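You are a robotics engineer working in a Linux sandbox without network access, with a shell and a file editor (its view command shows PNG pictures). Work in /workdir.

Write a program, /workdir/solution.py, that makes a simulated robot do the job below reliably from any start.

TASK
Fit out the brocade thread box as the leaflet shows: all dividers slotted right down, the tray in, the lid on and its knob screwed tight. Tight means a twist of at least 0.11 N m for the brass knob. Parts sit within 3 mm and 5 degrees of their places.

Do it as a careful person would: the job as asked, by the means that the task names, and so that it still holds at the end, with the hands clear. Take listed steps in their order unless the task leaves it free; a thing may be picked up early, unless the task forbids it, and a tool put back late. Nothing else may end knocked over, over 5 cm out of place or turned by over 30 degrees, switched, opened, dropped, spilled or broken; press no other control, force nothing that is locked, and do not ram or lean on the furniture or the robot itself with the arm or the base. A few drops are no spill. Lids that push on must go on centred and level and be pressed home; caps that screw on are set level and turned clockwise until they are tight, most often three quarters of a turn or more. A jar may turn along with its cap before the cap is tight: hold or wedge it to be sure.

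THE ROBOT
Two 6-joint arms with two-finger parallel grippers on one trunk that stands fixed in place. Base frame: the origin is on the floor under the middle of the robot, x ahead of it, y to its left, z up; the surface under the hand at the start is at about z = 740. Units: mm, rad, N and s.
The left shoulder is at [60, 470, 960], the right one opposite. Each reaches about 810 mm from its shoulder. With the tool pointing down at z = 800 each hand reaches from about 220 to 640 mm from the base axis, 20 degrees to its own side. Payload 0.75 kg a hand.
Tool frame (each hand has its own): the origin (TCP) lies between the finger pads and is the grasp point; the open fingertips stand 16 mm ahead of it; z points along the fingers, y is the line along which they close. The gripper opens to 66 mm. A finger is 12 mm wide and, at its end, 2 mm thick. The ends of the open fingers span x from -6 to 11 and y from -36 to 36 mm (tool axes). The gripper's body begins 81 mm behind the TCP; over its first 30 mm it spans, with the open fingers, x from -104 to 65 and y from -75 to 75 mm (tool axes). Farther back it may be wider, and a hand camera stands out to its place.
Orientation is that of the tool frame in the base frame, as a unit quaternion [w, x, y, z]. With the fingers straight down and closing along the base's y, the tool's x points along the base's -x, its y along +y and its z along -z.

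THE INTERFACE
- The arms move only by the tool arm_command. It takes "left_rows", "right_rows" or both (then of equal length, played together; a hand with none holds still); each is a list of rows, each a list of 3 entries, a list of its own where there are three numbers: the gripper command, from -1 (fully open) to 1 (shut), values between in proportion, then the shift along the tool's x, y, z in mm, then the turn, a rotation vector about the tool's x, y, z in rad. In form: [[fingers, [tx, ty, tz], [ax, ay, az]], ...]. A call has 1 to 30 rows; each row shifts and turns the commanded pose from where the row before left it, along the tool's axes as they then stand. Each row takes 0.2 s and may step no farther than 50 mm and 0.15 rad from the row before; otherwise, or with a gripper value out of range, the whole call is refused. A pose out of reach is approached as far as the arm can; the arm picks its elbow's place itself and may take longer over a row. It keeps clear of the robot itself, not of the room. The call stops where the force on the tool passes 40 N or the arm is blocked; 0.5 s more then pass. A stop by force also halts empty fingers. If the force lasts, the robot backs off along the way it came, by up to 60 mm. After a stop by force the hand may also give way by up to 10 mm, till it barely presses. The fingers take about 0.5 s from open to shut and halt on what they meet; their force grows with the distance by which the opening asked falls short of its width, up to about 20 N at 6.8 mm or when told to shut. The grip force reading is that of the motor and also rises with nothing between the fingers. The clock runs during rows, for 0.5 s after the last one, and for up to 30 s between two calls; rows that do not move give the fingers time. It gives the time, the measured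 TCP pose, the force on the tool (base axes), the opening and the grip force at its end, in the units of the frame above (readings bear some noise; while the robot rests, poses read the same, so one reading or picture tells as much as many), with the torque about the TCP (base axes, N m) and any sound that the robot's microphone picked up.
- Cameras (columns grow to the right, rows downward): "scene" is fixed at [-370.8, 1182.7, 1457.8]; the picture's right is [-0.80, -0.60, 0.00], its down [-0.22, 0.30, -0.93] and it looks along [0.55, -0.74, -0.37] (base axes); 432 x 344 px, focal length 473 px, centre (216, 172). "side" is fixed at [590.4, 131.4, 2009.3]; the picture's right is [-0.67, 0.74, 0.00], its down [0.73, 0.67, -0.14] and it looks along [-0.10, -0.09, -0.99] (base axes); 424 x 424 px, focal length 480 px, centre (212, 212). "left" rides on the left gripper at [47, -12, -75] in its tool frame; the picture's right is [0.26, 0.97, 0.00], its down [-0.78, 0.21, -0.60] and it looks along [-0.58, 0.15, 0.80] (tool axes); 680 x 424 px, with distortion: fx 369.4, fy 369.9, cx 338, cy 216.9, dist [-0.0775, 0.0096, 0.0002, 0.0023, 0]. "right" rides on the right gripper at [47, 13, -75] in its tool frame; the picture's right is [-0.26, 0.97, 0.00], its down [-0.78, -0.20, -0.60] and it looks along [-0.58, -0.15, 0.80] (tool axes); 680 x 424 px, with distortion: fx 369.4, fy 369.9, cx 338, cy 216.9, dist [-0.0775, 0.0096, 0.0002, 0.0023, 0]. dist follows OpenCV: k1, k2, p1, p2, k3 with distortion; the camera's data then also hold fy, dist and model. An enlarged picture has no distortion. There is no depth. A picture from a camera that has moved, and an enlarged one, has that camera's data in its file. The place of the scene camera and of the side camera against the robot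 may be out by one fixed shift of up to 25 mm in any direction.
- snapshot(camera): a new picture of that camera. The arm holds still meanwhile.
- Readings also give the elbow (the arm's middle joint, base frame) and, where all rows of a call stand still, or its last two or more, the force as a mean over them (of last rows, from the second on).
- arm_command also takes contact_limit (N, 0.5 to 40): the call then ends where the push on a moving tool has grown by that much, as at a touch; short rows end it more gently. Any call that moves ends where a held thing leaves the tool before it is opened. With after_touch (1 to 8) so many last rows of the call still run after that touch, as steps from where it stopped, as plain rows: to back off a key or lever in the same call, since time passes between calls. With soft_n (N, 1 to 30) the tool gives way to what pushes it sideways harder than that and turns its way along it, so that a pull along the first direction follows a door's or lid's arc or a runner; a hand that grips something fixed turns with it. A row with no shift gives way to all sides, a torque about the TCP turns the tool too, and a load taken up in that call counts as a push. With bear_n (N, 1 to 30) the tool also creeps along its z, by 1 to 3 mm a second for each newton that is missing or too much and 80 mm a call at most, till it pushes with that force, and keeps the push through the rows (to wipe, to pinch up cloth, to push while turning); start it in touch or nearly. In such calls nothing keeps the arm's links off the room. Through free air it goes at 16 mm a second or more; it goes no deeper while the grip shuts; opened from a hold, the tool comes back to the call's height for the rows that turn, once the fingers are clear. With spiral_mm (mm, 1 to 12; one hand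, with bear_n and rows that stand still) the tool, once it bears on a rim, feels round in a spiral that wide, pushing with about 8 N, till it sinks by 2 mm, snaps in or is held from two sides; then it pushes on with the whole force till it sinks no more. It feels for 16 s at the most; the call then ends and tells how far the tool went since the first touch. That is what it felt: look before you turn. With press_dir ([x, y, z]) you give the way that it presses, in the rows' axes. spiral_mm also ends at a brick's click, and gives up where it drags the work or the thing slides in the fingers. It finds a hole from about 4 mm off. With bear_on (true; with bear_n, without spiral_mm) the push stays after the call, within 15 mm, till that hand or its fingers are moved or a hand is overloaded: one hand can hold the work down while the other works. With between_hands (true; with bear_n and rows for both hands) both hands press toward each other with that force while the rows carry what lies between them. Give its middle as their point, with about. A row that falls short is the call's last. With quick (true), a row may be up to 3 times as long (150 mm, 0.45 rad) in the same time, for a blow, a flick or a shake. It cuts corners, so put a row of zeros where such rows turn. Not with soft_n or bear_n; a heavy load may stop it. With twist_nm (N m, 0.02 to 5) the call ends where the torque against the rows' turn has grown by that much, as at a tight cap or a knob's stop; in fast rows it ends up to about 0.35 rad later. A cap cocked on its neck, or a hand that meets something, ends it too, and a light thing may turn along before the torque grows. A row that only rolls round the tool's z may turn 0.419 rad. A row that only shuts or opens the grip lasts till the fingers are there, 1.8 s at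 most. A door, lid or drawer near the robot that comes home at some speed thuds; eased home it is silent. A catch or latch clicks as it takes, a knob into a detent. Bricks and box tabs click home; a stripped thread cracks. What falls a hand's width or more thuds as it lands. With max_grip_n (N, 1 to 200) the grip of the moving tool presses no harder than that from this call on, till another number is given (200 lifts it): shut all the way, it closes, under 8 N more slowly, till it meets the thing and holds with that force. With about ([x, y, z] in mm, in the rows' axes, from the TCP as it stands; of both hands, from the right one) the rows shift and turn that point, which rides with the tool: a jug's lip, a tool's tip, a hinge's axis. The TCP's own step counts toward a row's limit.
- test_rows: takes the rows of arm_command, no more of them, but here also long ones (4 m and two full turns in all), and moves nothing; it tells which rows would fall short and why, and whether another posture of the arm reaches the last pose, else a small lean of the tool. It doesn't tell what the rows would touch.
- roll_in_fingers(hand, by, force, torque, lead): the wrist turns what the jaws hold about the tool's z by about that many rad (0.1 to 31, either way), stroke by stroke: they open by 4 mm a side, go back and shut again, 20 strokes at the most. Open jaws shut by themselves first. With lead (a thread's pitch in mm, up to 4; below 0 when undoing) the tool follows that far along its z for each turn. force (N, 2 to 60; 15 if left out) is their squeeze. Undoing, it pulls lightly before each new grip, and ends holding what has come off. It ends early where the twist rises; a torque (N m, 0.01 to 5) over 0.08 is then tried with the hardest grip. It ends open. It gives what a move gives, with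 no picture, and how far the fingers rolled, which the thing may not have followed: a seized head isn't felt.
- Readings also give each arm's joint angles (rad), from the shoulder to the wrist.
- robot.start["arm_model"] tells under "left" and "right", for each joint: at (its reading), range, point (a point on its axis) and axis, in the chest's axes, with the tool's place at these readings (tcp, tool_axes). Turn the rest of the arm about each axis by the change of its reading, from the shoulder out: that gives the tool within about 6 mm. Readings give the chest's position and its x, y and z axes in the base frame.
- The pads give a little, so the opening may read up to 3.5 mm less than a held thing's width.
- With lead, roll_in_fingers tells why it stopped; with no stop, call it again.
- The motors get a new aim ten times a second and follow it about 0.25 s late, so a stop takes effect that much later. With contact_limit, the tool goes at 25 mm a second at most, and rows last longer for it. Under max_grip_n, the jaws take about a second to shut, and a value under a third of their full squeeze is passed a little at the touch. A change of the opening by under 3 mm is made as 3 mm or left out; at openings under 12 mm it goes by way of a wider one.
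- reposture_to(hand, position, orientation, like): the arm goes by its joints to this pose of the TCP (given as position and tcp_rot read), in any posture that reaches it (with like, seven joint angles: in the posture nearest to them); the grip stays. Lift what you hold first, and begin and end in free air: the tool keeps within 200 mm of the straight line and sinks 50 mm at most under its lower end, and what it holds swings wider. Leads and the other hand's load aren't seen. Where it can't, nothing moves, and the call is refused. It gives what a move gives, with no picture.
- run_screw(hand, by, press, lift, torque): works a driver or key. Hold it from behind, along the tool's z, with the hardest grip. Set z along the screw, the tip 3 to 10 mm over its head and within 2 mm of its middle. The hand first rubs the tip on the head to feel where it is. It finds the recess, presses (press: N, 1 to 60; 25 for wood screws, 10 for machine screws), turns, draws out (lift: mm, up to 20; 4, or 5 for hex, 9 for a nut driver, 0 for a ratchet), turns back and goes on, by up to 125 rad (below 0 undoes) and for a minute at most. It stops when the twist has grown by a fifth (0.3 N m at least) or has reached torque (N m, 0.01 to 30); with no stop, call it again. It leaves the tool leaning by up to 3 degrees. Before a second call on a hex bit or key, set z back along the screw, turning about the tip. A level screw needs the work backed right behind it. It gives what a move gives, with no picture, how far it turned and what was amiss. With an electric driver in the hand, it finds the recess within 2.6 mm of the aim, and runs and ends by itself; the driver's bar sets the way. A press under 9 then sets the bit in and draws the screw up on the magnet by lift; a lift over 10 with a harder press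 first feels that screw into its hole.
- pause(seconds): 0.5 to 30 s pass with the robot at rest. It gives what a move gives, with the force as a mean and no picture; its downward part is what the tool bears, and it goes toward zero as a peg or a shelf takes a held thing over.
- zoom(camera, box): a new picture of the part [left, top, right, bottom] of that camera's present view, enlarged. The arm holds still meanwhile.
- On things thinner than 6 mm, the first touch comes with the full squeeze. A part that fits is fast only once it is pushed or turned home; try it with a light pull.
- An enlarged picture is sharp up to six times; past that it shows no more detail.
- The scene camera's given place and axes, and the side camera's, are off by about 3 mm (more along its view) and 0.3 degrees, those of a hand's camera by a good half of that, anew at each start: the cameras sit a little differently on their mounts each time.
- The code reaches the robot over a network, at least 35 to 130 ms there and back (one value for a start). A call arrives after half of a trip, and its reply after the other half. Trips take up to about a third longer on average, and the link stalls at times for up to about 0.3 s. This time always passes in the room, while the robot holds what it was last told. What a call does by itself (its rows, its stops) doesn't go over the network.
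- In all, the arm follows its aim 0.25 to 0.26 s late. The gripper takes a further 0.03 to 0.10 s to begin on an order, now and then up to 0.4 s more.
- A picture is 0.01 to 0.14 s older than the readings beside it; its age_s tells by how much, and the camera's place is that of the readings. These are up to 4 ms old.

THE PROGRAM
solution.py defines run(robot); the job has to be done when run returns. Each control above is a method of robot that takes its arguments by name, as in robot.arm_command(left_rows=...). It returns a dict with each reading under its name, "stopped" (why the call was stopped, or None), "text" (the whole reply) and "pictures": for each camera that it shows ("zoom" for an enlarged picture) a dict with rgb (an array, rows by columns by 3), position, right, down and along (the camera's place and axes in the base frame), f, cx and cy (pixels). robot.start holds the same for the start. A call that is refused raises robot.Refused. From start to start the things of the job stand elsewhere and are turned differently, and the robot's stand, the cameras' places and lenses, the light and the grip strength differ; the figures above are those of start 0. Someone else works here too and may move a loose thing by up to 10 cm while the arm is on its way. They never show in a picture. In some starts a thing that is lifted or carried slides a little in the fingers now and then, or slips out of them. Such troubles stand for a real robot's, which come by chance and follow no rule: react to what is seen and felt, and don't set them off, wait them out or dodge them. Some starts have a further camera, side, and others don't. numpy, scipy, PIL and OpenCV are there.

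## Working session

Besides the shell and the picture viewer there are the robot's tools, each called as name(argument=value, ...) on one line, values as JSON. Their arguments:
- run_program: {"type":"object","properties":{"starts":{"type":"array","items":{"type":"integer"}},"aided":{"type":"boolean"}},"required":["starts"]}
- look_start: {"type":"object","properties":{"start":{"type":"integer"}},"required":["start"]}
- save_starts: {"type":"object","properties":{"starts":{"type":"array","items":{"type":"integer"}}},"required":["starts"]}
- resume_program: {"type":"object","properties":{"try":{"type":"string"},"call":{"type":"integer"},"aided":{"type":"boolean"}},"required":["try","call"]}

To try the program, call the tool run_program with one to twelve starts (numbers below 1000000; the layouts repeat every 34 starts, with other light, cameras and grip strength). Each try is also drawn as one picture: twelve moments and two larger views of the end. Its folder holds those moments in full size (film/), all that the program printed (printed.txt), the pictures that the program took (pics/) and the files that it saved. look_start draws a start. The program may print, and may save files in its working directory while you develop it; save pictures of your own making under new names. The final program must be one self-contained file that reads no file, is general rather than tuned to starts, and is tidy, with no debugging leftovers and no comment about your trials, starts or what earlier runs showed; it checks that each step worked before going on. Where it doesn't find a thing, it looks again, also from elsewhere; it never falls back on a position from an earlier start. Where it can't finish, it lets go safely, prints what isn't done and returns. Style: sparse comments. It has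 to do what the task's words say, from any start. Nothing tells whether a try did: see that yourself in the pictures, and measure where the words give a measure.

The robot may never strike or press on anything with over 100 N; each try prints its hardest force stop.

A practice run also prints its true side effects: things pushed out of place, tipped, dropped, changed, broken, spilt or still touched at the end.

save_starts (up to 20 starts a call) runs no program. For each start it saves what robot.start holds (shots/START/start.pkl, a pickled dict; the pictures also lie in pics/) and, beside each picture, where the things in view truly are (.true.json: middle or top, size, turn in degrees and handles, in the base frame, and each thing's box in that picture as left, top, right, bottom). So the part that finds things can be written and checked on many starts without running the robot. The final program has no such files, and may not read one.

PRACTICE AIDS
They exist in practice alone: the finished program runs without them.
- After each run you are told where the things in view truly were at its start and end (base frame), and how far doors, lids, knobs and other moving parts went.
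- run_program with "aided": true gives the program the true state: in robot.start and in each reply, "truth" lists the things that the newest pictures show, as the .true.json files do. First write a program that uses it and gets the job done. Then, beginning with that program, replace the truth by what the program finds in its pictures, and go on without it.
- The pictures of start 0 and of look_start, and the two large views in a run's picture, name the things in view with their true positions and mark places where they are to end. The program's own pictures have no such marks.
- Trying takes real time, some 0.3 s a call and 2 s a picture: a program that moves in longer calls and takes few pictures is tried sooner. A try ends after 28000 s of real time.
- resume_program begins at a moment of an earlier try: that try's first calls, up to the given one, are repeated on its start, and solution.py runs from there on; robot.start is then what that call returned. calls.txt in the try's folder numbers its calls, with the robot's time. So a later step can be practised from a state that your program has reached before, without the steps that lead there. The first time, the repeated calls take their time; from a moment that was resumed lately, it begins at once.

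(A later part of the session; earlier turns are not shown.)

```bash
cd /workdir && cat src/e_cell.py
```

```text
# ---------------------------------------------------------------- the work cell

BOARD_TOP, BOARD_HEIGHT, LID_REST, TIPS = 746., 6., 12., 16.
CLEAR = BOARD_TOP + BOX[2] + 80
# The board's outline in the frame of its rack, whose x points toward the box.
BOARD = np.array([(-140., -190.), (660., 190.)])
OVERVIEWS = {'right': ((520, -20), (380, -140), (470, -320)), 'left': ((520, 20), (360, 140), (500, 300))}
# For each part that is searched for: the steps in mm and degrees, the slack in pixels, and the least score, count and tint.
SEARCH = {'box': (10, 6, 7, .7, 170, -9), 'tray': (10, 6, 7, .42, 130, .2), 'lid': (10, 6, 7, .58, 70, 1.4),
          'long': (6, 4, 5, .66, 120, .12)}
COUNTS = {'long': 2, 'cross': 3, 'low': 3}
FALLEN = spread(4., [12., 2., 3.])


class Thing:
    """A part and its pose, which is kept against whatever carries it: an arm, another thing or nothing."""

    def __init__(self, kind, T=np.eye(4), carrier=None):
        self.kind, self.hold, self.shape, self.carrier = kind, kind, SHAPES[kind], carrier
        self.resting, self.done, self.origin = True, False, T
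        self.put(T)

    @property
    def T(self):
        return self.rel if self.carrier is None else self.carrier.T @ self.rel

    @property
    def p(self):
        return self.T[:3, 3]

    @property
    def middle(self):
        return apply(self.T, self.shape.middle)

    def put(self, T):
        self.rel = T if self.carrier is None else inv(self.carrier.T) @ T

    def attach(self, carrier):
        T, self.carrier = self.T, carrier
        self.put(T)

    def corners(self):
        return apply(self.T, self.shape.corners)


def gap(a, b, shifts=np.zeros(3)):
    """The distance between two things' footprints, with the first moved by each of the shifts."""
    axes = np.vstack([level(t.T)[:3, :2].T for t in (a, b)])
    A, B, moved = a.corners() @ axes.T, b.corners() @ axes.T, shifts @ axes.T
    return np.maximum(A.min(0) + moved - B.max(0), B.min(0) - A.max(0) - moved).max(-1)


def grid(lo, hi, step, z=0.):
    return np.array(list(product(np.arange(lo[0], hi[0], step), np.arange(lo[1], hi[1], step), [z])), float)


def level(T, height=0.):
    """T set upright about the point at that height."""
    return turned(apply(T, (0, 0, height)) - height * UP, yaw_of(T))


def doubt(view, T, mm, deg):
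    """The covariance of a pose T that comes from not knowing the camera's."""
    return carried(spread(mm, deg), inv(view.T) @ T)


def calibrate(arms, sightings, places):
    """Finds the arms' errors and the places where the box has stood, and how far each sighting is off.

    A sighting is an arm, its joints, the number of the place, the box in the camera's frame and the covariance of that."""
    n = len(ERRORS)
    weights = [np.linalg.cholesky(np.linalg.inv(cov + carried(spread(.35, .07), Z))).T for *_, Z, cov in sightings]

    def unpack(x):
        errors = {arm: x[i * n:i * n + n] * ERRORS for i, arm in enumerate(arms)}
        return errors, [turned((u, v, BOARD_TOP + 2 * x[2 * n]), yaw) for u, v, yaw in x[2 * n + 1:].reshape(-1, 3)]

    def misses(x):
        errors, boxes = unpack(x)
        return np.array([W @ offset(arm.camera(q, errors[arm]) @ Z, boxes[k])
                         for (arm, q, k, Z, _), W in zip(sightings, weights)])

    x = np.concatenate([arm.errors / ERRORS for arm in arms] + [[0]] + [np.r_[T[:2, 3], yaw_of(T)] for T in places])
    x = least_squares(lambda x: np.r_[misses(x).ravel(), x[:2 * n + 1]], x, loss='soft_l1', f_scale=2., max_nfev=12).x
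    errors, places[:] = unpack(x)
    for arm in arms:
        arm.errors = errors[arm]
    return np.linalg.norm(misses(x), axis=1)


class Cell:
    """The two arms and what they know of the things on the board."""

    def __init__(self, robot):
        self.robot = robot
        self.left, self.right = self.arms = [Arm(robot, name) for name in HANDS]
        self.things, self.rack, self.floor = [], None, BOARD_TOP
        self.box, self.tray, self.lid, self.knob = (Thing(kind) for kind in ('box', 'tray', 'lid', 'knob'))
        self.sightings, self.places, self.rest, self.watched = [], [], None, None
        self.left.mate, self.right.mate = self.right, self.left

    def nearer(self, p):
        return self.left if p[1] > 0 else self.right

    def of_kind(self, kind):
        return [t for t in self.things if t.kind == kind]

    def inside(self, P):
        """How far within the board's outline the points are."""
        P = apply(inv(self.rack.T), P)[..., :2]
        return np.minimum(P - BOARD[0], BOARD[1] - P).min(-1)

    def ground(self, thing, P):
        """The height of what a thing stands on at each of these places; one that has fallen may be on the box or the lid."""
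        z = np.full(len(P), self.floor) - (BOARD_HEIGHT * (self.inside(P) < -8) if self.rack else 0)
        if thing is self.lid:
            z[np.linalg.norm((P - self.rest.p)[:, :2], axis=1) < 50 if self.rest else ...] = self.floor + LID_REST
        if self.rest and thing in (self.tray, self.lid, self.knob):
            under, size = (self.lid, LID) if thing is self.knob else (self.box, BOX)
            z[(np.abs(apply(inv(under.T), P)[:, :2]) < size[:2] / 2).all(1)] = under.p[2] + size[2]
        return z

    def grounded(self, view, thing, T):
        """The pose T of a standing thing, moved along the sight line to the height of what it stands on."""
        z, top = self.ground(thing, T[None, :3, 3])[0], thing.shape.corners[-1, 2]
        point = apply(T, top * UP)
        T = pose(view.on_plane(view.project(point), z + top)[0] - point) @ T
        return level(T, RAIL[2] / 2 if thing.kind in DIVIDERS else top)

    def rise(self, arm, z=CLEAR):
        T = arm.tool(arm.goal)
        if T[2, 3] < z - 1:
            arm.glide(arm.drawn_in(raised(T, z - T[2, 3])), 25, 0, 0)

    def park(self, *arms):
        for arm in arms:
            T = pose(arm.shoulder + [230, -40 * arm.side, 90], pointing(0))
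            if np.linalg.norm(arm.T[:3, 3] - T[:3, 3]) > 30:
                self.rise(arm)
                arm.travel(T)

    def survey(self, arm, aim, turn=0., distance=520., steep=62., points=None):
        """A picture of the board about that point."""
        self.park(arm.mate)
        self.rise(arm)
        p = np.r_[aim[:2], BOARD_TOP if points is None else points[:, 2].mean()]
        poses = [arm.viewpoint(p, arm.bearing(p) + np.radians(turn), np.radians(steep - i), distance) for i in range(0, 25, 6)]
        arm.travel(next((T for T in poses if arm.stretch(T) < REACH - 5 and arm.can(T)), arm.drawn_in(poses[2])))
        return arm.look(points)

    def measure(self, view, thing, own=(2., 1.5), camera=(1.5, .4), tries=2, T=None, more=()):
        """Fits a thing that lies about at T. own is a covariance, or mm and degrees along the board."""
        T = thing.T if T is None else T
        if np.ndim(own) == 1:
            own = spread([own[0], own[0], .4], [.15, .15, own[1]])
        hiding = [(t.shape.blocks, t.T) for t in self.things if t is not thing] + [(GRIPPER, view.other)]
        return fit([view, *more], thing.shape, T, own + doubt(view, T, *camera), hiding, tries)

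    def spot(self, view, thing, near=None):
        """The pose at which a view best shows a thing standing on the board, or None."""
        step, turn, slack, score, count, tinted = SEARCH[thing.kind]
        spots = grid((200, -600), (820, 560), step)
        spots[:, 2] = self.ground(thing, spots)
        if near is not None:
            spots = spots[np.linalg.norm((spots - near)[:, :2], axis=1) < 70]
        if self.rack:
            spots = spots[(self.inside(spots) > -70) & (apply(inv(self.rack.T), spots)[:, 1] < BOARD[1, 1] + 10)]
        best, high = Fit(None, None), spots[:, 2] > self.floor + LID_REST + 1
        for places in (spots[~high], spots[high]):
            for T in islice(sweep(view, thing.shape, places, np.radians(np.arange(0, 180, turn)), slack), 8):
                found = self.measure(view, thing, (.6 * step, min(.6 * turn, 4)), (3., .8) if self.places else (6., 2.), T=T)
                if not found.good(score, count) or found.score * found.count <= best.score * best.count:
                    continue
                if thing.shape.hue is None or tint(view, thing.shape, found.T) @ thing.shape.hue > tinted:
                    best = found
        return best.T

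    def searching(self, thing, views):
        """Pictures in which to look for a thing: those at hand, where it last was, and then all over."""
        yield from views
        for turn in (0, 25, -25):
            if thing in self.things:
                yield self.survey(self.nearer(thing.p), thing.p, turn)
            for arm in self.arms[::1 if thing.kind in DIVIDERS else -1]:
                for aim in OVERVIEWS[arm.name]:
                    yield self.survey(arm, aim, turn)

    def find(self, thing, views=()):
        """Finds a thing that stands on the board; a second look, aimed at it, has to bear it out."""
        for view in self.searching(thing, views):
            T = self.spot(view, thing)
            if T is not None:
                view = self.survey(self.nearer(T[:3, 3]), T[:3, 3], 0, 450)
                T = self.spot(view, thing, T[:3, 3])
            if T is not None:
                thing.put(self.grounded(view, thing, T))
                if thing not in self.things:
                    self.things.append(thing)
                return view
        raise Trouble(f'the {thing.kind} was not found')

    def knob_near(self, p):
        """Looks closely at a place from three sides; true if the knob is there, whose pose and way of resting it notes."""
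        knob, views, turns = self.knob, [], np.arange(0, 360, 10)
        for turn, steep in ((0, 80), (-35, 55), (35, 55)):
            p = np.r_[p[:2], self.ground(knob, p[None])]
            view = self.survey(self.nearer(p), p, turn, 290, steep, p + 2.5 * knob.shape.corners - 14 * UP)
            score, T = max((match_knob([view], pose(p), rest, turns) for rest in KNOB_RESTS), key=lambda f: f[0])
            log('knob near', np.round(p), view.n, round(score, 2), show(T))  #dev
            if score > .72:
                views, p = views + [view], T[:3, 3]
            elif not views and (turn or score < .1):
                return False
        fits = {rest: match_knob(views, pose(p), rest, turns) for rest in KNOB_RESTS}
        hole = np.median([bore(view, fits['upturned knob'][1][:3, 3] + KNOB[1] * UP) for view in views])
        merits = {'knob': .02 if knob in self.things else 2, 'upturned knob': 1 if hole > .15 else -1}
        knob.hold = max(fits, key=lambda rest: fits[rest][0] + merits.get(rest, 0))
        T = fits[knob.hold][1]
        log('KNOB IS', knob.hold, show(T), [round(float(f[0]), 2) for f in fits.values()], round(hole, 2), [(a['centre'], a['tilt'], a['yaw']) for k, _, a in true_things() if k == 'knob'])  #dev
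        knob.put(T if KNOB_RESTS[knob.hold] % 180 else turned(T[:3, 3], self.nearer(p).bearing(p) + np.pi / 2))
        return True

    def find_knob(self, views=()):
        """Finds the knob on the board or on the lid."""
        for view in self.searching(self.knob, views):
            for uv in brass_spots(view)[:3]:
                low, high = (view.on_plane(uv, z + KNOB[1] / 2) for z in (self.floor, self.lid.p[2] + LID[2]))
                p = (high if self.ground(self.knob, high)[0] > self.floor else low)[0]
                if self.inside(p) > -70 and self.knob_near(p):
                    return
        raise Trouble('the knob was not found')

    def best_fallen(self, views, card, poses, least=(.5, 50)):
        """The best fit of a divider from any of these poses that has its colour and isn't one of its fellows, or None."""
        loose, options = carried(FALLEN, pose(-card.shape.middle)), [(-np.inf, None)]
        fellows = [t.middle for t in self.of_kind(card.kind) if t is not card]
        for T in poses:
            T = self.measure(views[0], card, loose, (1., .3), T=T, more=views[1:]).T
            fits = [self.measure(view, card, spread(1., .5), (1., .3), T=T) for view in views]
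            T = between(fits[0].T, fits[-1].T, .5)
            p, bottom = apply(T, card.shape.middle), apply(T, card.shape.corners)[:, 2].min()
            possible = np.linalg.norm(fellows - p, axis=1).min() > 14 and bottom > self.floor - BOARD_HEIGHT - 8
            if possible and all(found.good(*least) for found in fits):
                if max(tint(view, card.shape, T) @ card.shape.hue for view in views) > .12:
                    options.append((sum(found.score for found in fits) - np.linalg.norm((p - card.middle)[:2]) / 1000, T))
        return max(options, key=lambda o: o[0])[1]

    def find_fallen(self, card):
        """Finds a divider that has fallen, whether it stands, leans or lies."""
        middle, spots = card.shape.middle, grid((200, -200), (820, 560), 6, self.floor + RAIL[2] / 2)
        spots, turns = spots[self.inside(spots) > -70], np.radians(np.arange(0, 180, 5))
        for view in self.searching(card, ()):
            poses = [T for lie in (pose(), pose((0, middle[2], 0), rot([np.pi / 2, 0, 0])))
                     for T in islice(sweep(view, card.shape, spots, turns, 5, lie), 12)]
            T = self.best_fallen([view], card, [card.T] + poses, (.45, 40))
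            if T is not None:
                p, corners = apply(T, middle), apply(T, 1.3 * card.shape.corners)
                views = [self.survey(self.nearer(p), p, turn, 330, steep, corners) for turn, steep in ((-20, 70), (20, 50))]
                T = self.best_fallen(views, card, [T @ about(middle, (a, 0, 0)) for a in np.arange(12) * np.pi / 6])
            if T is not None:
                card.put(max((T, T @ about(middle, (np.pi, 0, 0))), key=lambda U: sum(slotted(v, card.kind, U) for v in views)))
                card.resting = False
                return
        raise Trouble(f'a {card.kind} divider was not found again')

    def cards_beside(self, view, T):
        """The dividers, as worth, kind and pose, that best fill a row of slots in which one of them stands at T."""
        fits, sure = {}, {0: level(T)}
        for slot in sorted(range(-7, 8), key=abs):
            near = min(sure, key=lambda s: abs(s - slot))
            for kind in COUNTS:
                found = self.measure(view, Thing(kind), (1.5, .5), (1., .3), T=sure[near] @ pose((0, 40 * (slot - near), 0)))
                worth = found.score * min(found.count / 40, 1) + .5 * min(tint(view, SHAPES[kind], found.T) @ HUES[kind], .3)
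                fits[slot, kind] = worth, kind, level(found.T)
            worth, _, U = max((fits[slot, kind] for kind in COUNTS), key=lambda f: f[0])
            if worth > .65:
                sure[slot] = U
        kinds, rows = [kind for kind, n in COUNTS.items() for _ in range(n)], []
        for first in range(-7, 1):
            table = [[fits[first + i, kind] for kind in kinds] for i in range(len(kinds))]
            order = linear_sum_assignment([[-f[0] for f in line] for line in table])[1]
            rows.append([line[k] for line, k in zip(table, order)])
        return max(rows, key=lambda row: sum(f[0] for f in row))

    def find_rack(self, views=()):
        """Finds the dividers, and from their row the rack and the board."""
        first = Thing('long')
        view = self.find(first, views)
        self.things.remove(first)
        for turn, least in ((0, .62), (-20, .55), (20, .5), (-40, .45), (0, .42), (None, .4)):
            cards = self.cards_beside(view, self.measure(view, first, (4., 1.5)).T)
            log('cards', [(round(float(w), 2), k) for w, k, _ in cards])  #dev
            worths = np.array([card[0] for card in cards])
            if worths.min() > least and np.median(worths) > .65:
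                places, weights = np.array([T[:3, 3] for _, _, T in cards]), worths ** 2
                along, middle = np.polyfit(RACK_SLOTS, places, 1, w=weights)
                T = turned(np.r_[middle[:2], self.floor], np.arctan2(-along[0], along[1]))
                self.rack = Thing('rack', T if apply(inv(T), self.box.p)[0] > 0 else T @ turned((0, 0, 0), np.pi))
                self.things.append(self.rack)
                self.things += [Thing(kind, T @ pose((0, y, 0)), self.rack) for (_, kind, _), y in zip(cards, RACK_SLOTS)]
                return
            if turn is not None:
                aim = max([first.p] + [T[:3, 3] for w, _, T in cards if w > .65], key=lambda p: p[0]) - (185, 0, 0)
                view = self.survey(self.nearer(aim), aim, turn, 480, 52)
        raise Trouble('the dividers were not all found')

    def calibration_views(self, arm, box):
        target, way = box.p + 50 * UP, arm.bearing(box.p)
        for turn, elevation, distance, roll in ((0, 50, 360, 0), (-28, 42, 380, 25), (0, 36, 300, -40), (0, 66, 290, 55),
                                                (30, 52, 320, 0), (10, 68, 380, -50), (-10, 48, 470, 45), (0, 58, 240, -10)):
            for flatter in (0, 8, 16, 24):
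                T = arm.viewpoint(target, way + np.radians(turn), np.radians(elevation - flatter), distance, np.radians(roll))
                if T[2, 3] > BOARD_TOP + 150 and arm.stretch(T) < REACH - 10 and arm.joints(T) is not None:
                    yield T
                    break

    def calibrate(self):
        """Looks at the box from several postures of each arm and works out the arms' errors."""
        box, least = self.box, 3 if self.places else 5
        for _ in range(3):
            sightings, places = list(self.sightings), self.places + [box.T]
            for arm in self.arms:
                self.park(arm.mate)
                self.rise(arm)
                for T in islice(self.calibration_views(arm, Thing('box', box.T)), 6 if self.places else 8):
                    arm.travel(T)
                    view = arm.look()
                    seen = sum(s[0] is arm for s in sightings)
                    found = self.measure(view, box, camera=(4., 1.2) if seen > 1 else (8., 3.), tries=4)
                    if found.good(.66, 120):
                        sightings.append((arm, view.q, len(self.places), inv(view.T) @ found.T, found.cov))
                        if seen < 2:
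                            calibrate(self.arms, sightings, places)
                            box.put(places[-1])
            if sightings:
                sightings = [s for s, miss in zip(sightings, calibrate(self.arms, sightings, places)) if miss < 6]
            if all(sum(s[0] is arm and s[2] == len(self.places) for s in sightings) >= least for arm in self.arms):
                calibrate(self.arms, sightings, places)
                if self.places:
                    self.rack.put(places[0] @ inv(self.places[0]) @ self.rack.T)
                box.put(places[-1])
                self.floor, self.sightings, self.places = box.p[2], sightings, places
                return
            self.find(box)
        raise Trouble('the cameras could not be matched to the arms')

    def look_around(self):
        views = {}
        for arm in self.arms:
            views[arm] = [self.survey(arm, aim) for aim in OVERVIEWS[arm.name][::-1]]
            arm.find_mount(views[arm])
        self.find(self.box, views[self.right][::-1] + views[self.left][::-1])
        self.calibrate()
        for arm in self.arms:
            for view in views[arm]:
                view.T = arm.camera(view.q)
        self.find_rack(views[self.left] + views[self.right])
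        for thing in (self.tray, self.lid):
            self.find(thing, views[self.right] + views[self.left])
        self.find_knob(views[self.right] + views[self.left])
        self.things.append(self.knob)
        for thing in (self.box, self.tray, self.lid, self.knob):
            thing.attach(self.rack)
        self.rest = copy(self.lid)
```

```bash
cd /workdir && sed -n 1,290p src/f_hands.py
```

```text
# ---------------------------------------------------------------- handling

IN_HAND = spread([2., 1., 2.], [1., 3., 1.])
STEADY = spread([.8, .5, .8], [.5, 1.5, .4])
SLID = spread([5., 1., 5.], [1., 8., 2.])
LEANING = carried(spread(0., [4., 0., 0.]), pose((0, 0, -RAIL[2] / 2)))
# Where a hand looks from, against its grasp, before it takes a divider from the other.
PEEKS = np.array([about((0, 0, TIPS), (.45, 0, 0)) @ pose((80, 0, -180)), backed(pose(), 55)])
FINGERTIP = np.array([(-3, 0, TIPS), (9, 0, TIPS)])
BY_EDGES = ' by edges'
# For each part: the height of what is pinched, how deep the fingers take it, its width between them,
# the most that they may lean, and how far over its seat it has to pass.
HOLDS = {'long': (40., 30., CARD, 36, 88.), 'cross': (40., 30., CARD, 21, 88.), 'low': (22., 12., CARD, 27, 45.),
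         'tray': (SPINE_TOP, 18., CARD, 36, 48.), 'lid': (LID[2] + STUD, 9., 6., 45, 22.),
         'knob': (KNOB[1], 12., KNOB[0], 36, 26.), 'lid by knob': (LID[2] + KNOB[1], 11., KNOB[0], 36, 22.),
         'tipped knob': (18., 13., KNOB[0], 36, 26.), 'sideways knob': (18., 14., KNOB[0], 36, 26.),
         'upturned knob': (12., 9.5, KNOB[0], 36, 26.),
         **{kind + BY_EDGES: (height, height, height, 24, 0.) for kind, (_, height, _, _) in DIVIDERS.items()}}
# How far the hand can lean over flat ground, toward its camera and away from it.
LEANS = (45, -36)
# For each divider: the height in its base at which it enters its slots, and how askew it passes the box's rim.
ENTRIES = {'long': (LEDGE - .5, 14.), 'cross': (FLOOR + 19.5, 17.), 'low': (TRAY_FLOOR + 13.5, 0.)}
SEATS = {'long': [pose((0, y, FLOOR)) for y in LONG_AT], 'cross': [turned((x, 0, FLOOR), np.pi / 2) for x in CROSS_AT],
         'tray': [pose((0, 0, LEDGE))], 'low': [turned((x, 0, TRAY_FLOOR), np.pi / 2) for x in CROSS_AT],
         'lid': [pose((0, 0, BOX[2] - PLUG))], 'knob': [pose((0, 0, LID[2]))]}
# Twists in N m: the first is enough if the fingers then slip, the second is aimed at.
FIRM, TIGHT = .13, .2
# How far the hand aims below a knob that it turns, so that it keeps the lid down.
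BEAR = 6.


def pinch(point, yaw, lean, middle=3.):
    """The tool's pose with the middle of its fingertips at that point; lean is in degrees."""
    return pose(point, pointing(yaw, np.radians(lean))) @ pose((-middle, 0, -TIPS))


def turns_of(kind, seat):
    n = 8 if kind == 'knob' else 2
    return np.array([seat @ turned((0, 0, 0), 2 * np.pi * i / n) for i in range(n)])


def edge_grasps(kind):
    """Ways to take a lying divider by its edges, from either face, and what each costs."""
    length, height, _, _ = DIVIDERS[kind]
    ways = list(product((0, length / 2 - 11, 11 - length / 2), (1, -1), (0, np.pi), (0, 8, 16, 24)))
    grasps = [pose((x, 0, height / 2), rot([face * np.pi / 2, 0, 0])) @ pinch(-5 * UP, yaw, lean) for x, face, yaw, lean in ways]
    return np.array(grasps), np.array([abs(x) / 10 + lean / 4 for x, _, _, lean in ways])


def end_grasp(kind):
    """A pinch on a divider's end, along its length."""
    length, height, _, _ = DIVIDERS[kind]
    return pose((length / 2 - 20, 0, height / 2), rot([0, np.pi / 2, 0])) @ pinch((0, 0, 0), np.pi, 0)


@cache
def grasps_of(kind, upright=False):
    """Ways to pinch a part, in its own frame, and what each costs; upright keeps to those for standing the knob up."""
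    if kind.endswith(BY_EDGES):
        return edge_grasps(kind.removesuffix(BY_EDGES))
    top, depth, _, most, _ = HOLDS[kind]
    turns, step = (2, 3) if kind in DIVIDERS or kind == 'tray' else (2 if KNOB_RESTS.get(kind) else 24, 9)
    ways = product(np.arange(turns) * 2 * np.pi / turns, [0] if upright else range(0, most + 1, step))
    if upright and KNOB_RESTS.get(kind):
        ways = zip((np.pi, 0), LEANS)
    grasps, costs = [], []
    for yaw, lean in ways:
        a = np.radians(lean)
        point = rot([0, 0, yaw]) @ [depth / 2 * np.tan(a), 0, top - depth + 6 * abs(np.sin(a))]
        grasps.append(pinch(point, yaw, lean, 0. if kind in KNOB_RESTS else 3.))
        costs.append((lean - (0 if kind in KNOB_RESTS else 9)) ** 2 / 25)
    return np.array(grasps), np.array(costs)


def clashes(T, width, points, margin=5.):
    """Whether a hand at T, open that wide, would meet any of the points."""
    blocks = GRIPPER + [[[-margin, -margin - width / 2, -margin], [margin, margin + width / 2, 0]]]
    P = apply(inv(T), points)[:, None]
    return ((P > blocks[:, 0]) & (P < blocks[:, 1])).all(2).any()


class Hands(Cell):
    """Picking up, lining up and setting down."""

    def watch(self, eye, height=80., lower=0.):
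        """Brings the idle hand's camera to where it sees the box and what is held over it."""
        target = self.box.p + height * UP
        for azimuth, elevation in ((52, 42), (62, 42), (42, 42), (72, 45), (62, 34), (52, 52), (80, 36)):
            T = eye.viewpoint(target, -eye.side * np.radians(azimuth), np.radians(elevation - lower), 400)
            if eye.can(T):
                if np.linalg.norm(eye.T[:3, 3] - T[:3, 3]) > 25:
                    self.rise(eye)
                    eye.travel(T)
                    eye.glide(T)
                    self.watched = None
                return
        raise Trouble('there is no place to watch the box from')

    def approach(self, arm, T):
        """Goes to T, or as near it as the arm reaches, from high enough to pass over everything."""
        self.rise(arm)
        heights = (CLEAR - T[2, 3], 0) if T[2, 3] < CLEAR - 25 else (0,)
        arm.travel(*[arm.drawn_in(raised(T, z)) for z in heights])

    def leave(self, arm):
        arm.glide(arm.drawn_in(raised(arm.tool(arm.goal), 45), 0), 12, 0, 0)
        arm.width = OPEN
        self.rise(arm)

    def check(self, arm, part, mm, deg, least=.45):
        """Measures a part from where the hand is."""
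        if part is self.knob:
            view = arm.look(apply(part.T, part.shape.corners * 1.7))
            score, T = match_knob([view], part.T, part.hold, np.linspace(-15, 15, 7))
            log('knob check', view.n, part.hold, '%.2f' % score, show(T), showd(offset(part.T, T)))  #dev
            seen = score > .72
        else:
            view = arm.look(part.corners())
            found = self.measure(view, part, self.looseness(part, mm, deg), (.8, .15))
            seen, T = found.good(least, 12), self.grounded(view, part, found.T) if part.resting else found.T
        if not seen:
            raise Lost(f'the {part.kind} is not where it was')
        part.put(T)

    def looseness(self, part, mm, deg):
        if not part.resting:
            return spread(mm, 2 * deg)
        return spread([mm, mm, .4], [.15, .15, deg]) + LEANING * (part.kind in DIVIDERS)

    def take(self, arm, part, grasp):
        _, depth, width, _, _ = HOLDS[part.hold]
        way = yaw_of(part.T @ grasp) + np.pi
        if part.kind in DIVIDERS:
            way += np.sign(wrap(arm.bearing(part.p) - way)) * np.radians(50)
        elif part.kind != 'tray':
            way = arm.bearing(part.p)
        distance, steep = 330 if part.kind in ('tray', 'lid') else 270, np.radians(67 if part is self.knob else 55)
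        views = [arm.drawn_in(arm.viewpoint(part.p + 15 * UP, w, steep, distance)) for w in (way, arm.bearing(part.p))]
        self.approach(arm, next((T for T in views if arm.can(T)), views[-1]))
        self.check(arm, part, 4., 2.)
        back = 30 * (part is self.knob)
        self.approach(arm, backed(raised(part.T @ grasp, depth + 40 - back), back))
        self.check(arm, part, *((2., .7) if part.kind == 'lid' else (.7, .3)), least=.3)
        T, part.origin = part.T @ grasp, part.T
        by_edges = part.hold.endswith(BY_EDGES)
        if by_edges:
            ground = self.ground(part, part.middle[None])[0]
            part.put(raised(part.T, max(ground + CARD / 2 - part.middle[2], 0)))
            T = raised(T, max(ground - 1.5 - apply(T, FINGERTIP)[:, 2].min(), 0))
        arm.grip(width + 14)
        free = arm.settle(raised(T, depth + 5)) and arm.settle(T, 6, (1.5, 1.5, 1.5, 1, 1, 1), 4)
        if not free and arm.T[2, 3] > T[2, 3] + 5:
            raise Lost(f'something is in the way over the {part.kind}')
        log('at grasp', showd(offset(T, arm.T)))  #dev
        if part.kind == 'tray':
            found = self.measure(arm.look(), part, (1., .5), (1., .3))
            if found.shown > 25 and found.score < .3:
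                raise Lost('the tray has moved')
        arm.grip(0, gentle=by_edges)
        log('shut', arm.opening, arm.force)  #dev
        self.take_hold(arm, part)
        arm.glide(raised(T, 20), 4, rest=4)
        log('lift', arm.opening, showd(offset(raised(T, 20), arm.T)), arm.force)  #dev
        self.rise(arm)

    def take_hold(self, arm, part):
        """Notes that the shut fingers hold a part, which they have drawn to the middle between them."""
        top, depth, width, _, _ = HOLDS[part.hold]
        if not arm.holds(width):
            raise Lost(f'the fingers missed the {part.kind}')
        part.attach(arm)
        part.rel = pose((0, -apply(part.rel, (0, 0, top - depth / 2))[1], 0)) @ part.rel
        part.resting, arm.load = False, width

    def meet(self, card, grasp):
        """Holds a divider out to the other hand, which is to take it by that grasp; either end may count as its front."""
        giver, taker = card.carrier, card.carrier.mate
        ways = product((300, 380, 460), (-60, 0, 60), (1060, 1130, 1200), (-.5, 0, .5), (.5, .8, 1.1), np.arange(12) * np.pi / 6)
        gives = np.array([pose(p, pointing(giver.bearing(p) + yaw, lean) @ rot([0, 0, roll])) for *p, yaw, lean, roll in ways])
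        rels = turns_of(card.kind, card.rel)
        steps = rels @ grasp
        takes = gives[:, None] @ steps
        apart = np.linalg.norm(steps[:, :3, 3] - 120 * (steps[:, :3, 2] - UP), axis=1)
        costs = giver.unease(gives)[:, None] + taker.unease(takes) + 2 * (apart.max() - apart)
        for index in np.argsort(costs, axis=None)[:np.isfinite(costs).sum()]:
            i, g = np.unravel_index(index, costs.shape)
            if giver.can(gives[i], backed(gives[i], 120)) and taker.can(takes[i, g], *takes[i, g] @ PEEKS):
                log('meeting', costs[i, g], apart, g, gives[i][:3, 3], gives[i][:3, 2], takes[i, g][:3, 2], giver.joints(gives[i]), taker.joints(takes[i, g]))  #dev
                card.rel = rels[g]
                self.park(taker)
                giver.travel(gives[i])
                giver.settle(gives[i])
                return
        raise Trouble('the hands have no place to meet')

    def hand_over(self, card, grasp):
        """Passes a divider to the other hand, which pinches its faces."""
        giver, taker = card.carrier, card.carrier.mate
        self.meet(card, grasp)
        taker.travel(card.T @ grasp @ PEEKS[0])
        for _ in range(3):
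            for peek, own in zip(PEEKS, (spread(4., 2.), spread([.5, 1.5, .5], .7))):
                taker.glide(card.T @ grasp @ peek, 15)
                found = self.measure(taker.look(card.corners()), card, own, (.3, .1), 4)
                if found.good(.45, 20):
                    card.put(found.T)
            T = card.T @ grasp
            truly(self, card, 'offered')  #dev
            taker.grip(CARD + 22)
            taker.settle(backed(T, 40), 8)
            taker.settle(T, 6)
            taker.grip(0)
            log('passed', taker.opening, showd(offset(T, taker.T)), taker.force, giver.force)  #dev
            if taker.holds(CARD):
                giver.grip(giver.load + 16)
                card.hold = card.kind
                card.origin = raised(card.T, self.box.p[2] + BOX[2] - card.corners()[:, 2].min())
                self.take_hold(taker, card)
                truly(self, card, 'taken')  #dev
                giver.glide(backed(giver.tool(giver.goal), 110), 12, 0, 0)
                giver.width = OPEN
                return self.park(giver)
            taker.grip(OPEN)
            taker.glide(backed(T, 55))
        raise Trouble(f'the {taker.name} hand could not take a divider over')

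    def let_go(self, arm, part, base, seat):
        arm.grip(HOLDS[part.hold][2] + 11)
        part.carrier, part.rel = base, seat

    def sight(self, eye, base, part=None, own=IN_HAND):
        """Measures the box, the base in it and a part, all in one picture."""
        view = eye.look(np.vstack([self.box.corners(), (part or base).corners()]))
        for spreads in ((2.5, 1.5), (7., 4.)):
            found = self.measure(view, self.box, spreads, (.3, .08) if self.watched is eye else (1., .3))
            if found.good(.55, 40):
                self.box.put(found.T)
                self.watched = eye
                break
        if base is self.tray:
            found = self.measure(view, base, (.7, .3), (.1, .03))
            if found.good(.5, 60):
                base.put(found.T)
        if part is None:
            return True
        if part.carrier in self.arms:
            pads = pose((0, 0, -10)) @ part.rel
            found = self.measure(view, part, carried(own, pads), (.3, .1))
            if not found.good(.6, 25):
                slid = self.measure(view, part, carried(SLID, pads), (.3, .1), 4)
                found = slid if slid.score > found.score + .1 else found
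        else:
            found = self.measure(view, part, own, (.3, .1))
        if found.good(.45, 25):
            part.put(found.T)
        return found.good(.45, 25)

    def bring(self, part, T, pace=5., within=(1., 1., 2., .6, .6, .4), tries=2):
        """Settles the hand so that the part in it is at T."""
        return part.carrier.settle(T @ inv(part.rel), pace, within, tries, T)

    def slot_in(self, arm, card, base, seat):
        """Lines a divider up at the mouths of its slots and lets it slide down them."""
        entry, skew = ENTRIES[card.kind]
        skew *= np.sign(wrap(arm.bearing(base.p) - yaw_of(base.T @ seat @ inv(card.rel)) - np.pi))
        rim = self.box.p[2] + BOX[2] - base.p[2]

        def at(z, yaw=0., aside=0.):
            return base.T @ raised(seat, z - seat[2, 3]) @ turned((0, aside, 0), np.radians(yaw))

        def tell(s):  #dev
            log(s, showd(offset(base.T @ seat, card.T)), arm.force, arm.opening)  #dev
        self.approach(arm, at(rim + 50, skew) @ inv(card.rel))
        self.bring(card, at(rim + 12, skew), 10, (2, 2, 3, 1, 1, 1))
        self.sight(arm.mate, base, card)
        tell('hover')  #dev
        if skew:
            self.bring(card, at(rim + 4, skew), tries=1)
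            self.bring(card, at(LEDGE + 6, skew))
            self.bring(card, at(LEDGE + 6), 8, tries=1)
            self.sight(arm.mate, base, card, STEADY)
            tell('square seen')  #dev
        for aside in (0, 0, 2, -2, 3.5, -3.5):
            self.bring(card, at(entry + 4, 0, aside), within=(1, .8, 2, 1, 1, .4))
            self.bring(card, at(entry, 0, aside), within=(1, .7, 1.8, 1, 1, .4), tries=6)
            tell('in')  #dev
            hold = inv(card.rel)
            if self.drop(arm, card, base, seat, aside):
```

```bash
cd /workdir && sed -n 291,560p src/f_hands.py
```

```text
                if card.kind == 'low':
                    self.straighten(arm, card, hold)
                return self.leave(arm)
            card.put(at(entry + 1, 0, aside))
            self.take_hold(arm, card)
            self.sight(arm.mate, base, card, SLID)
            tell('held again')  #dev
        self.let_go(arm, card, base, inv(base.T) @ card.T)
        self.leave(arm)

    def drop(self, arm, card, base, seat, aside):
        """Lets a divider go and feels whether it has gone down; if not, the fingers end shut on it."""
        hold = inv(card.rel)
        # With the fingertips 5 mm over where the card's top belongs, they shut on nothing once it is down.
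        depth = HOLDS[card.kind][0] - apply(hold, FINGERTIP)[:, 2].min()
        over = base.T @ seat @ pose((0, aside, depth + 5))
        self.let_go(arm, card, base, seat)
        for again in range(3):
            if again:
                arm.glide(raised(arm.tool(arm.goal), -4), 2, rest=4)
                arm.grip(CARD + 11)
            if again or card.kind != 'long':
                arm.settle(over @ hold, 5, (2, .7, 1.8, 1, 1, .4), 4, over)
            arm.grip(0)
            log('feel', arm.opening, showd(offset(over, arm.T @ inv(hold))))  #dev
            if arm.opening < 1:
                return True
        return False

    def straighten(self, arm, card, hold):
        """Pinches a low divider beside the tray's spine, as it can lean in its slot."""
        T = card.T @ pose((22 * np.sign(hold[0, 0]), 0, 0)) @ hold
        arm.grip(CARD + 11)
        arm.glide(raised(T, HOLDS['low'][1] + 5), 6, rest=0)
        arm.settle(raised(T, 1), 4, (2.5, .6, 2, 1, 1, 1), 4, card.T)
        arm.grip(0)
        log('straighten', arm.opening, showd(offset(card.T, arm.T @ inv(T) @ card.T)), arm.force)  #dev
        arm.grip(CARD + 11)

    def lower_in(self, arm, tray, box, seat):
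        """Sets the tray into the box: one corner first, then level along each of the two walls there."""
        half, dip = TRAY[:2] / 2, 9.
        signs = np.sign(apply(inv(box.T), arm.shoulder)[:2])
        corner = seat[:3, :3].T @ np.r_[signs * half, 0]
        tilt = np.array([-signs[1] / half[1], signs[0] / half[0], 0]) * (dip + 6) / 2

        def at(z, gaps, shares):
            place = np.r_[signs * (BOX[:2] / 2 - WALL - gaps), z]
            return box.T @ pose(place, rot(tilt * np.r_[shares, 0]) @ seat[:3, :3]) @ pose(-corner)

        def tell(s):  #dev
            log(s, showd(offset(box.T @ seat, tray.T)), arm.force, arm.opening)  #dev
        self.hover(arm, tray, at(BOX[2] + 40, 1, (0, 0)))
        tell('hover')  #dev
        push = 2.
        for _ in range(5):
            self.bring(tray, at(BOX[2] + 6, 5, (1, 1)), 8)
            self.sight(arm.mate, box, tray, STEADY)
            self.bring(tray, at(BOX[2] - dip, 5, (1, 1)), 4, (1.2, 1.2, 1.5, .6, .6, .3), 5)
            tell('dipped')  #dev
            for gaps, shares in (((5, -1), (1, 1)), ((5, -push - .5), (0, 1)), ((-1, -push), (0, 1)), ((-3, -push), (0, 0))):
                self.bring(tray, at(BOX[2] - dip, np.array(gaps), shares), 1.5, (1.5, 1.5, 2, 1, 1, 1))
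            self.sight(arm.mate, box, tray)
            tell('level seen')  #dev
            # A long side that has stayed as high as the rim rides on it.
            near, far = apply(inv(box.T) @ tray.T, np.outer([1, -1], corner * [0, 1, 0]))[:, 2]
            log('sides', push, round(near, 1), round(far, 1))  #dev
            if max(near, far) < BOX[2] - 3.5:
                break
            push += 1.2 if far > near else -1.6
            self.bring(tray, at(BOX[2] + 8, 1, (0, 0)), 4, tries=1)
        self.bring(tray, box.T @ raised(seat, 4), 4, tries=1)
        tell('down')  #dev
        self.let_go(arm, tray, box, seat)
        self.leave(arm)

    def hover(self, arm, part, T):
        """Shows a part to the other hand's camera, high over the box."""
        self.approach(arm, T @ inv(part.rel))
        arm.settle(arm.tool(arm.goal), tries=1)
        self.sight(arm.mate, self.box, part)

    def put_lid(self, arm, lid, box, seat):
        """Rests the lid on the rim with one corner dipped in, and rubs it toward that corner and back till it drops."""
        inward = np.r_[np.sign(apply(inv(box.T), arm.shoulder)[:2]), 0]
        tilt = rot(np.r_[-inward[1] / TRAY[1], inward[0] / TRAY[0], 0] * 9)
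        # The dark lid shows its edges only well clear of the dark box.
        self.hover(arm, lid, box.T @ raised(seat, 105))
        self.bring(lid, box.T @ pose(-4 * inward + (BOX[2] + 14) * UP, tilt @ seat[:3, :3]), 8, (1.2, 1.2, 2, .8, .8, .4), 4)
        arm.rub(3.)
        log('down', showd(offset(box.T @ seat, lid.T)), arm.force, arm.opening)  #dev
        for share in (3.5, -3, 0):
            arm.rub(3., (apply(box.T, share * inward) - lid.p) * [1, 1, 0], 12)
            log('rub', showd(offset(box.T @ seat, lid.T)), arm.force, arm.opening)  #dev
        self.let_go(arm, lid, box, seat)
        self.leave(arm)

    def over_lid(self, arm, p):
        """The upright pose, at the wrist's present angle, in which the hand holds a knob that stands at p."""
        return pinch(p + NECK * UP, yaw_of(arm.tool(arm.goal)) + np.pi, 0, 0.)

    def true_up(self, arm, knob, lid):
        """Stands the knob on the lid and pinches it crosswise, which leaves it upright and in the middle of the hand."""
        spot = apply(lid.T, LID[2] * UP) + 36 * unit((arm.shoulder - lid.p) * [1, 1, 0])
        arm.wind(0.)
        T = self.over_lid(arm, spot)
        arm.settle(raised(T, 24), 10, (2, 2, 3, 1, 1, 2), 2)
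        arm.settle(raised(T, 7), 6, (1, 1, 1.5, .5, .5, 2))
        arm.glide(raised(T, -4), 1.5)
        tell(self, arm, 'stood')  #dev
        for angle in (0., np.pi / 2):
            self.let_go(arm, knob, lid, inv(lid.T) @ turned(np.r_[knob.p[:2], spot[2]], 0))
            arm.wind(angle)
            arm.settle(self.over_lid(arm, knob.p), 3, (.7, .7, 1, .5, .5, 2), 4)
            arm.grip(0)
            log('pinch', arm.opening, showd(offset(self.over_lid(arm, knob.p), arm.T)))  #dev
            self.take_hold(arm, knob)
        arm.glide(raised(arm.T, 25), 5, 0, 0)

    def find_stud(self, arm, lid, deg=1.):
        """Measures the lid with the hand's own camera, at four angles of the wrist."""
        arm.settle(arm.drawn_in(self.over_lid(arm, lid.p + 90 * UP), 0), 10, (2, 2, 3, 1, 1, 2), 2)
        views = []
        for angle in (2.4, .8, -.8, -2.4):
            arm.wind(angle)
            views.append(arm.look())
        found = self.measure(views[0], lid, (2.5, deg), (1., .2), 4, more=views[1:])
        if found.good(.35, 40):
            self.box.put(turned(np.r_[found.T[:2, 3], lid.p[2]], yaw_of(found.T)) @ inv(lid.rel))

    def tug(self, arm, knob, lid, lift):
        """Lifts the knob a little and tells from the lid's pattern what share of that way the lid has stayed behind."""
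        before = arm.look()
        z0 = arm.T[2, 3]  #dev
        arm.glide(raised(arm.T, lift), 1.5)
        after = arm.look()
        a, b = (view.smooth.mean(2).astype(np.uint8) for view in (before, after))
        mask = 1 - cv2.dilate(before.hidden, np.ones((25, 25), np.uint8))
        cv2.circle(mask, np.int32(after.project(apply(knob.T, 12 * UP))).tolist(), 90, 0, -1)
        spots = cv2.goodFeaturesToTrack(a, 200, .05, 8, mask=mask)
        if spots is None:
            return 1.
        spots = spots[:, 0]
        P = before.on_plane(spots, lid.p[2] + LID[2])
        flow, due = cv2.calcOpticalFlowPyrLK(a, b, spots, None)[0] - spots, after.project(P) - spots
        on_lid = (np.abs(apply(inv(lid.T), P)[:, :2]) < LID[:2] / 2 - 5).all(1)
        shares = ((flow * due).sum(1) / (due * due).sum(1))[on_lid]
        log('tug', len(shares), 'lift %.1f' % (arm.T[2, 3] - z0), np.percentile(shares, [10, 50, 90]), arm.force)  #dev
        return np.median(shares) if len(shares) else 1.

    def start_thread(self, arm, knob, lid):
        """Lowers the knob over the stud and turns it, till a light pull shows that the thread has caught."""
        for attempt in range(14):
            if attempt % 2 == 0:
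                self.true_up(arm, knob, lid)
                self.find_stud(arm, lid)
            aside = rot([0, 0, 2.4 * attempt]) @ [1.2 * (attempt > 2), 0, LID[2]]
            T = self.over_lid(arm, apply(lid.T, aside))
            T = pose(apply(T, (0, 0, TIPS + NECK)) - apply(T, knob.rel[:3, 3])) @ T
            arm.settle(raised(T, STUD + 12), 6, (.7, .7, 1.5, .5, .5, 2))
            arm.settle(raised(T, STUD + 4), 2, (.4, .4, 1.5, .5, .5, 2), 6)
            tell(self, arm, 'over')  #dev
            arm.glide(raised(T, 3), 1.5, rest=4)
            tell(self, arm, 'down')  #dev
            T = about(apply(T, knob.rel[:3, 3]), -1.6 * UP) @ T
            arm.glide(raised(T, 3), 14, rest=4)
            tell(self, arm, 'turned')  #dev
            behind = self.tug(arm, knob, lid, 6)
            if behind > .25:
                behind = self.tug(arm, knob, lid, 4)
            if behind < .5:
                arm.glide(raised(T, 5), 1.5)
                return
            arm.glide(raised(T, STUD + 12), 4, rest=2)
        raise Lost('the knob does not start on its stud')

    def screw_on(self, arm, knob, lid, seat):
        """Sets the knob on its stud, unless it was left there, runs it down in strokes and tightens it."""
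        if knob.carrier is arm:
            self.start_thread(arm, knob, lid)
        else:
            self.find_stud(arm, lid)
            knob.put(lid.T @ seat)
        tell(self, arm, 'caught'); leans(self, 'caught')  #dev
        p = np.r_[knob.p[:2], lid.p[2] + LID[2] + 1]
        self.let_go(arm, knob, lid, seat)
        for _ in range(16):
            self.rewind(arm, p)
            self.clasp(arm)
            snug = arm.roll(2 * WRIST, .2, 1., twist_nm=.06)
            log('stroke', bool(snug), arm.opening, arm.twist, arm.force, np.round(arm.T[:3, 3] - p, 1))  #dev
            self.unclasp(arm, 1. if snug else BEAR + 1)
            if snug and self.tighten(arm, p):
                # The box may have turned along with the knob.
                self.find_stud(arm, lid, 5.)
                return self.leave(arm)
        raise Lost('the knob does not get tight')

    def rewind(self, arm, p):
        """Turns the open hand back about the knob at p."""
        arm.wind(-WRIST)
        arm.settle(self.over_lid(arm, p), 5, (1, 1, 1.5, .5, .5, 2), 5)

    def clasp(self, arm):
        """Grips the knob and bears down on it; softly at first, since a jolt tips the low dividers."""
        arm.grip(0, gentle=True)
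        arm.grip(0)
        if not arm.holds(KNOB[0]):
            raise Lost('the knob has come off its stud')
        arm.roll(0., sink=BEAR)

    def unclasp(self, arm, ease):
        arm.width = KNOB[0] + 11
        arm.roll(0., sink=-ease)

    def tighten(self, arm, p):
        """Turns a snug knob in small steps; true if the twist has risen far enough over that of the empty hand."""
        self.rewind(arm, p)
        idle = []
        for _ in range(3):
            arm.roll(.1)
            idle.append(arm.twist)
        self.clasp(arm)
        twists, tight = [], False
        while len(twists) < 24 and not tight:
            arm.roll(.05, sink=.2)
            twists.append(arm.twist - max(np.median(idle), .02))
            tight = sum(t > TIGHT for t in twists) > 1 or sum(t > FIRM for t in twists) > 5
        log('tighten', idle, np.round(twists, 2))  #dev
        self.unclasp(arm, BEAR + .2 * len(twists))
        return tight

    def set_down(self, arm, part, T):
        """Stands a part on the board at T."""
        self.approach(arm, raised(T, 40) @ inv(part.rel))
        self.bring(part, raised(T, 8), 8, (2, 2, 2, 1, 1, 2))
        arm.rub(2.)
        self.let_go(arm, part, self.rack, inv(self.rack.T) @ turned(np.r_[part.p[:2], T[2, 3]], yaw_of(part.T)))
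        part.resting = True
        self.leave(arm)

    def push(self, arm, card, shift, T):
        """Slides a lying divider by that shift, with the shut fingertips on the middle of its face; T turns the hand."""
        T = pose(card.middle + CARD / 2 * UP - apply(T, (3, 0, TIPS))) @ T
        self.approach(arm, raised(T, 50))
        arm.grip(0)
        arm.settle(raised(T, 5), 6)
        arm.rub(3.)
        arm.rub(3., shift, 12)
        self.leave(arm)

    def drag(self, arm, thing, grasp, width, path):
        """Pinches a wall or a rail of that width and slides the thing through the poses of the path."""
        T = thing.T @ grasp
        self.approach(arm, raised(T, 45))
        arm.grip(width + 17)
        if not (arm.settle(raised(T, 24)) and arm.settle(T, 6, (1.5, 1.5, 1.5, 1, 1, 1))):
            raise Trouble(f'something is in the way over the {thing.kind}')
        arm.grip(0)
        log('pinched', thing.kind, arm.opening, showd(offset(T, arm.T)), arm.force)  #dev
        if arm.opening > 1:
            hold = inv(arm.T) @ thing.T
            for U in path:
                arm.glide(raised(U @ inv(hold), -1), 6, rest=4 if U is path[-1] else 0)
            T = arm.T @ hold
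            log('dragged', show(T), 'aim', show(path[-1]), arm.opening, arm.force)  #dev
            thing.put(turned(np.r_[T[:2, 3], thing.p[2]], yaw_of(T)))
        arm.grip(width + 17)
        self.leave(arm)
```

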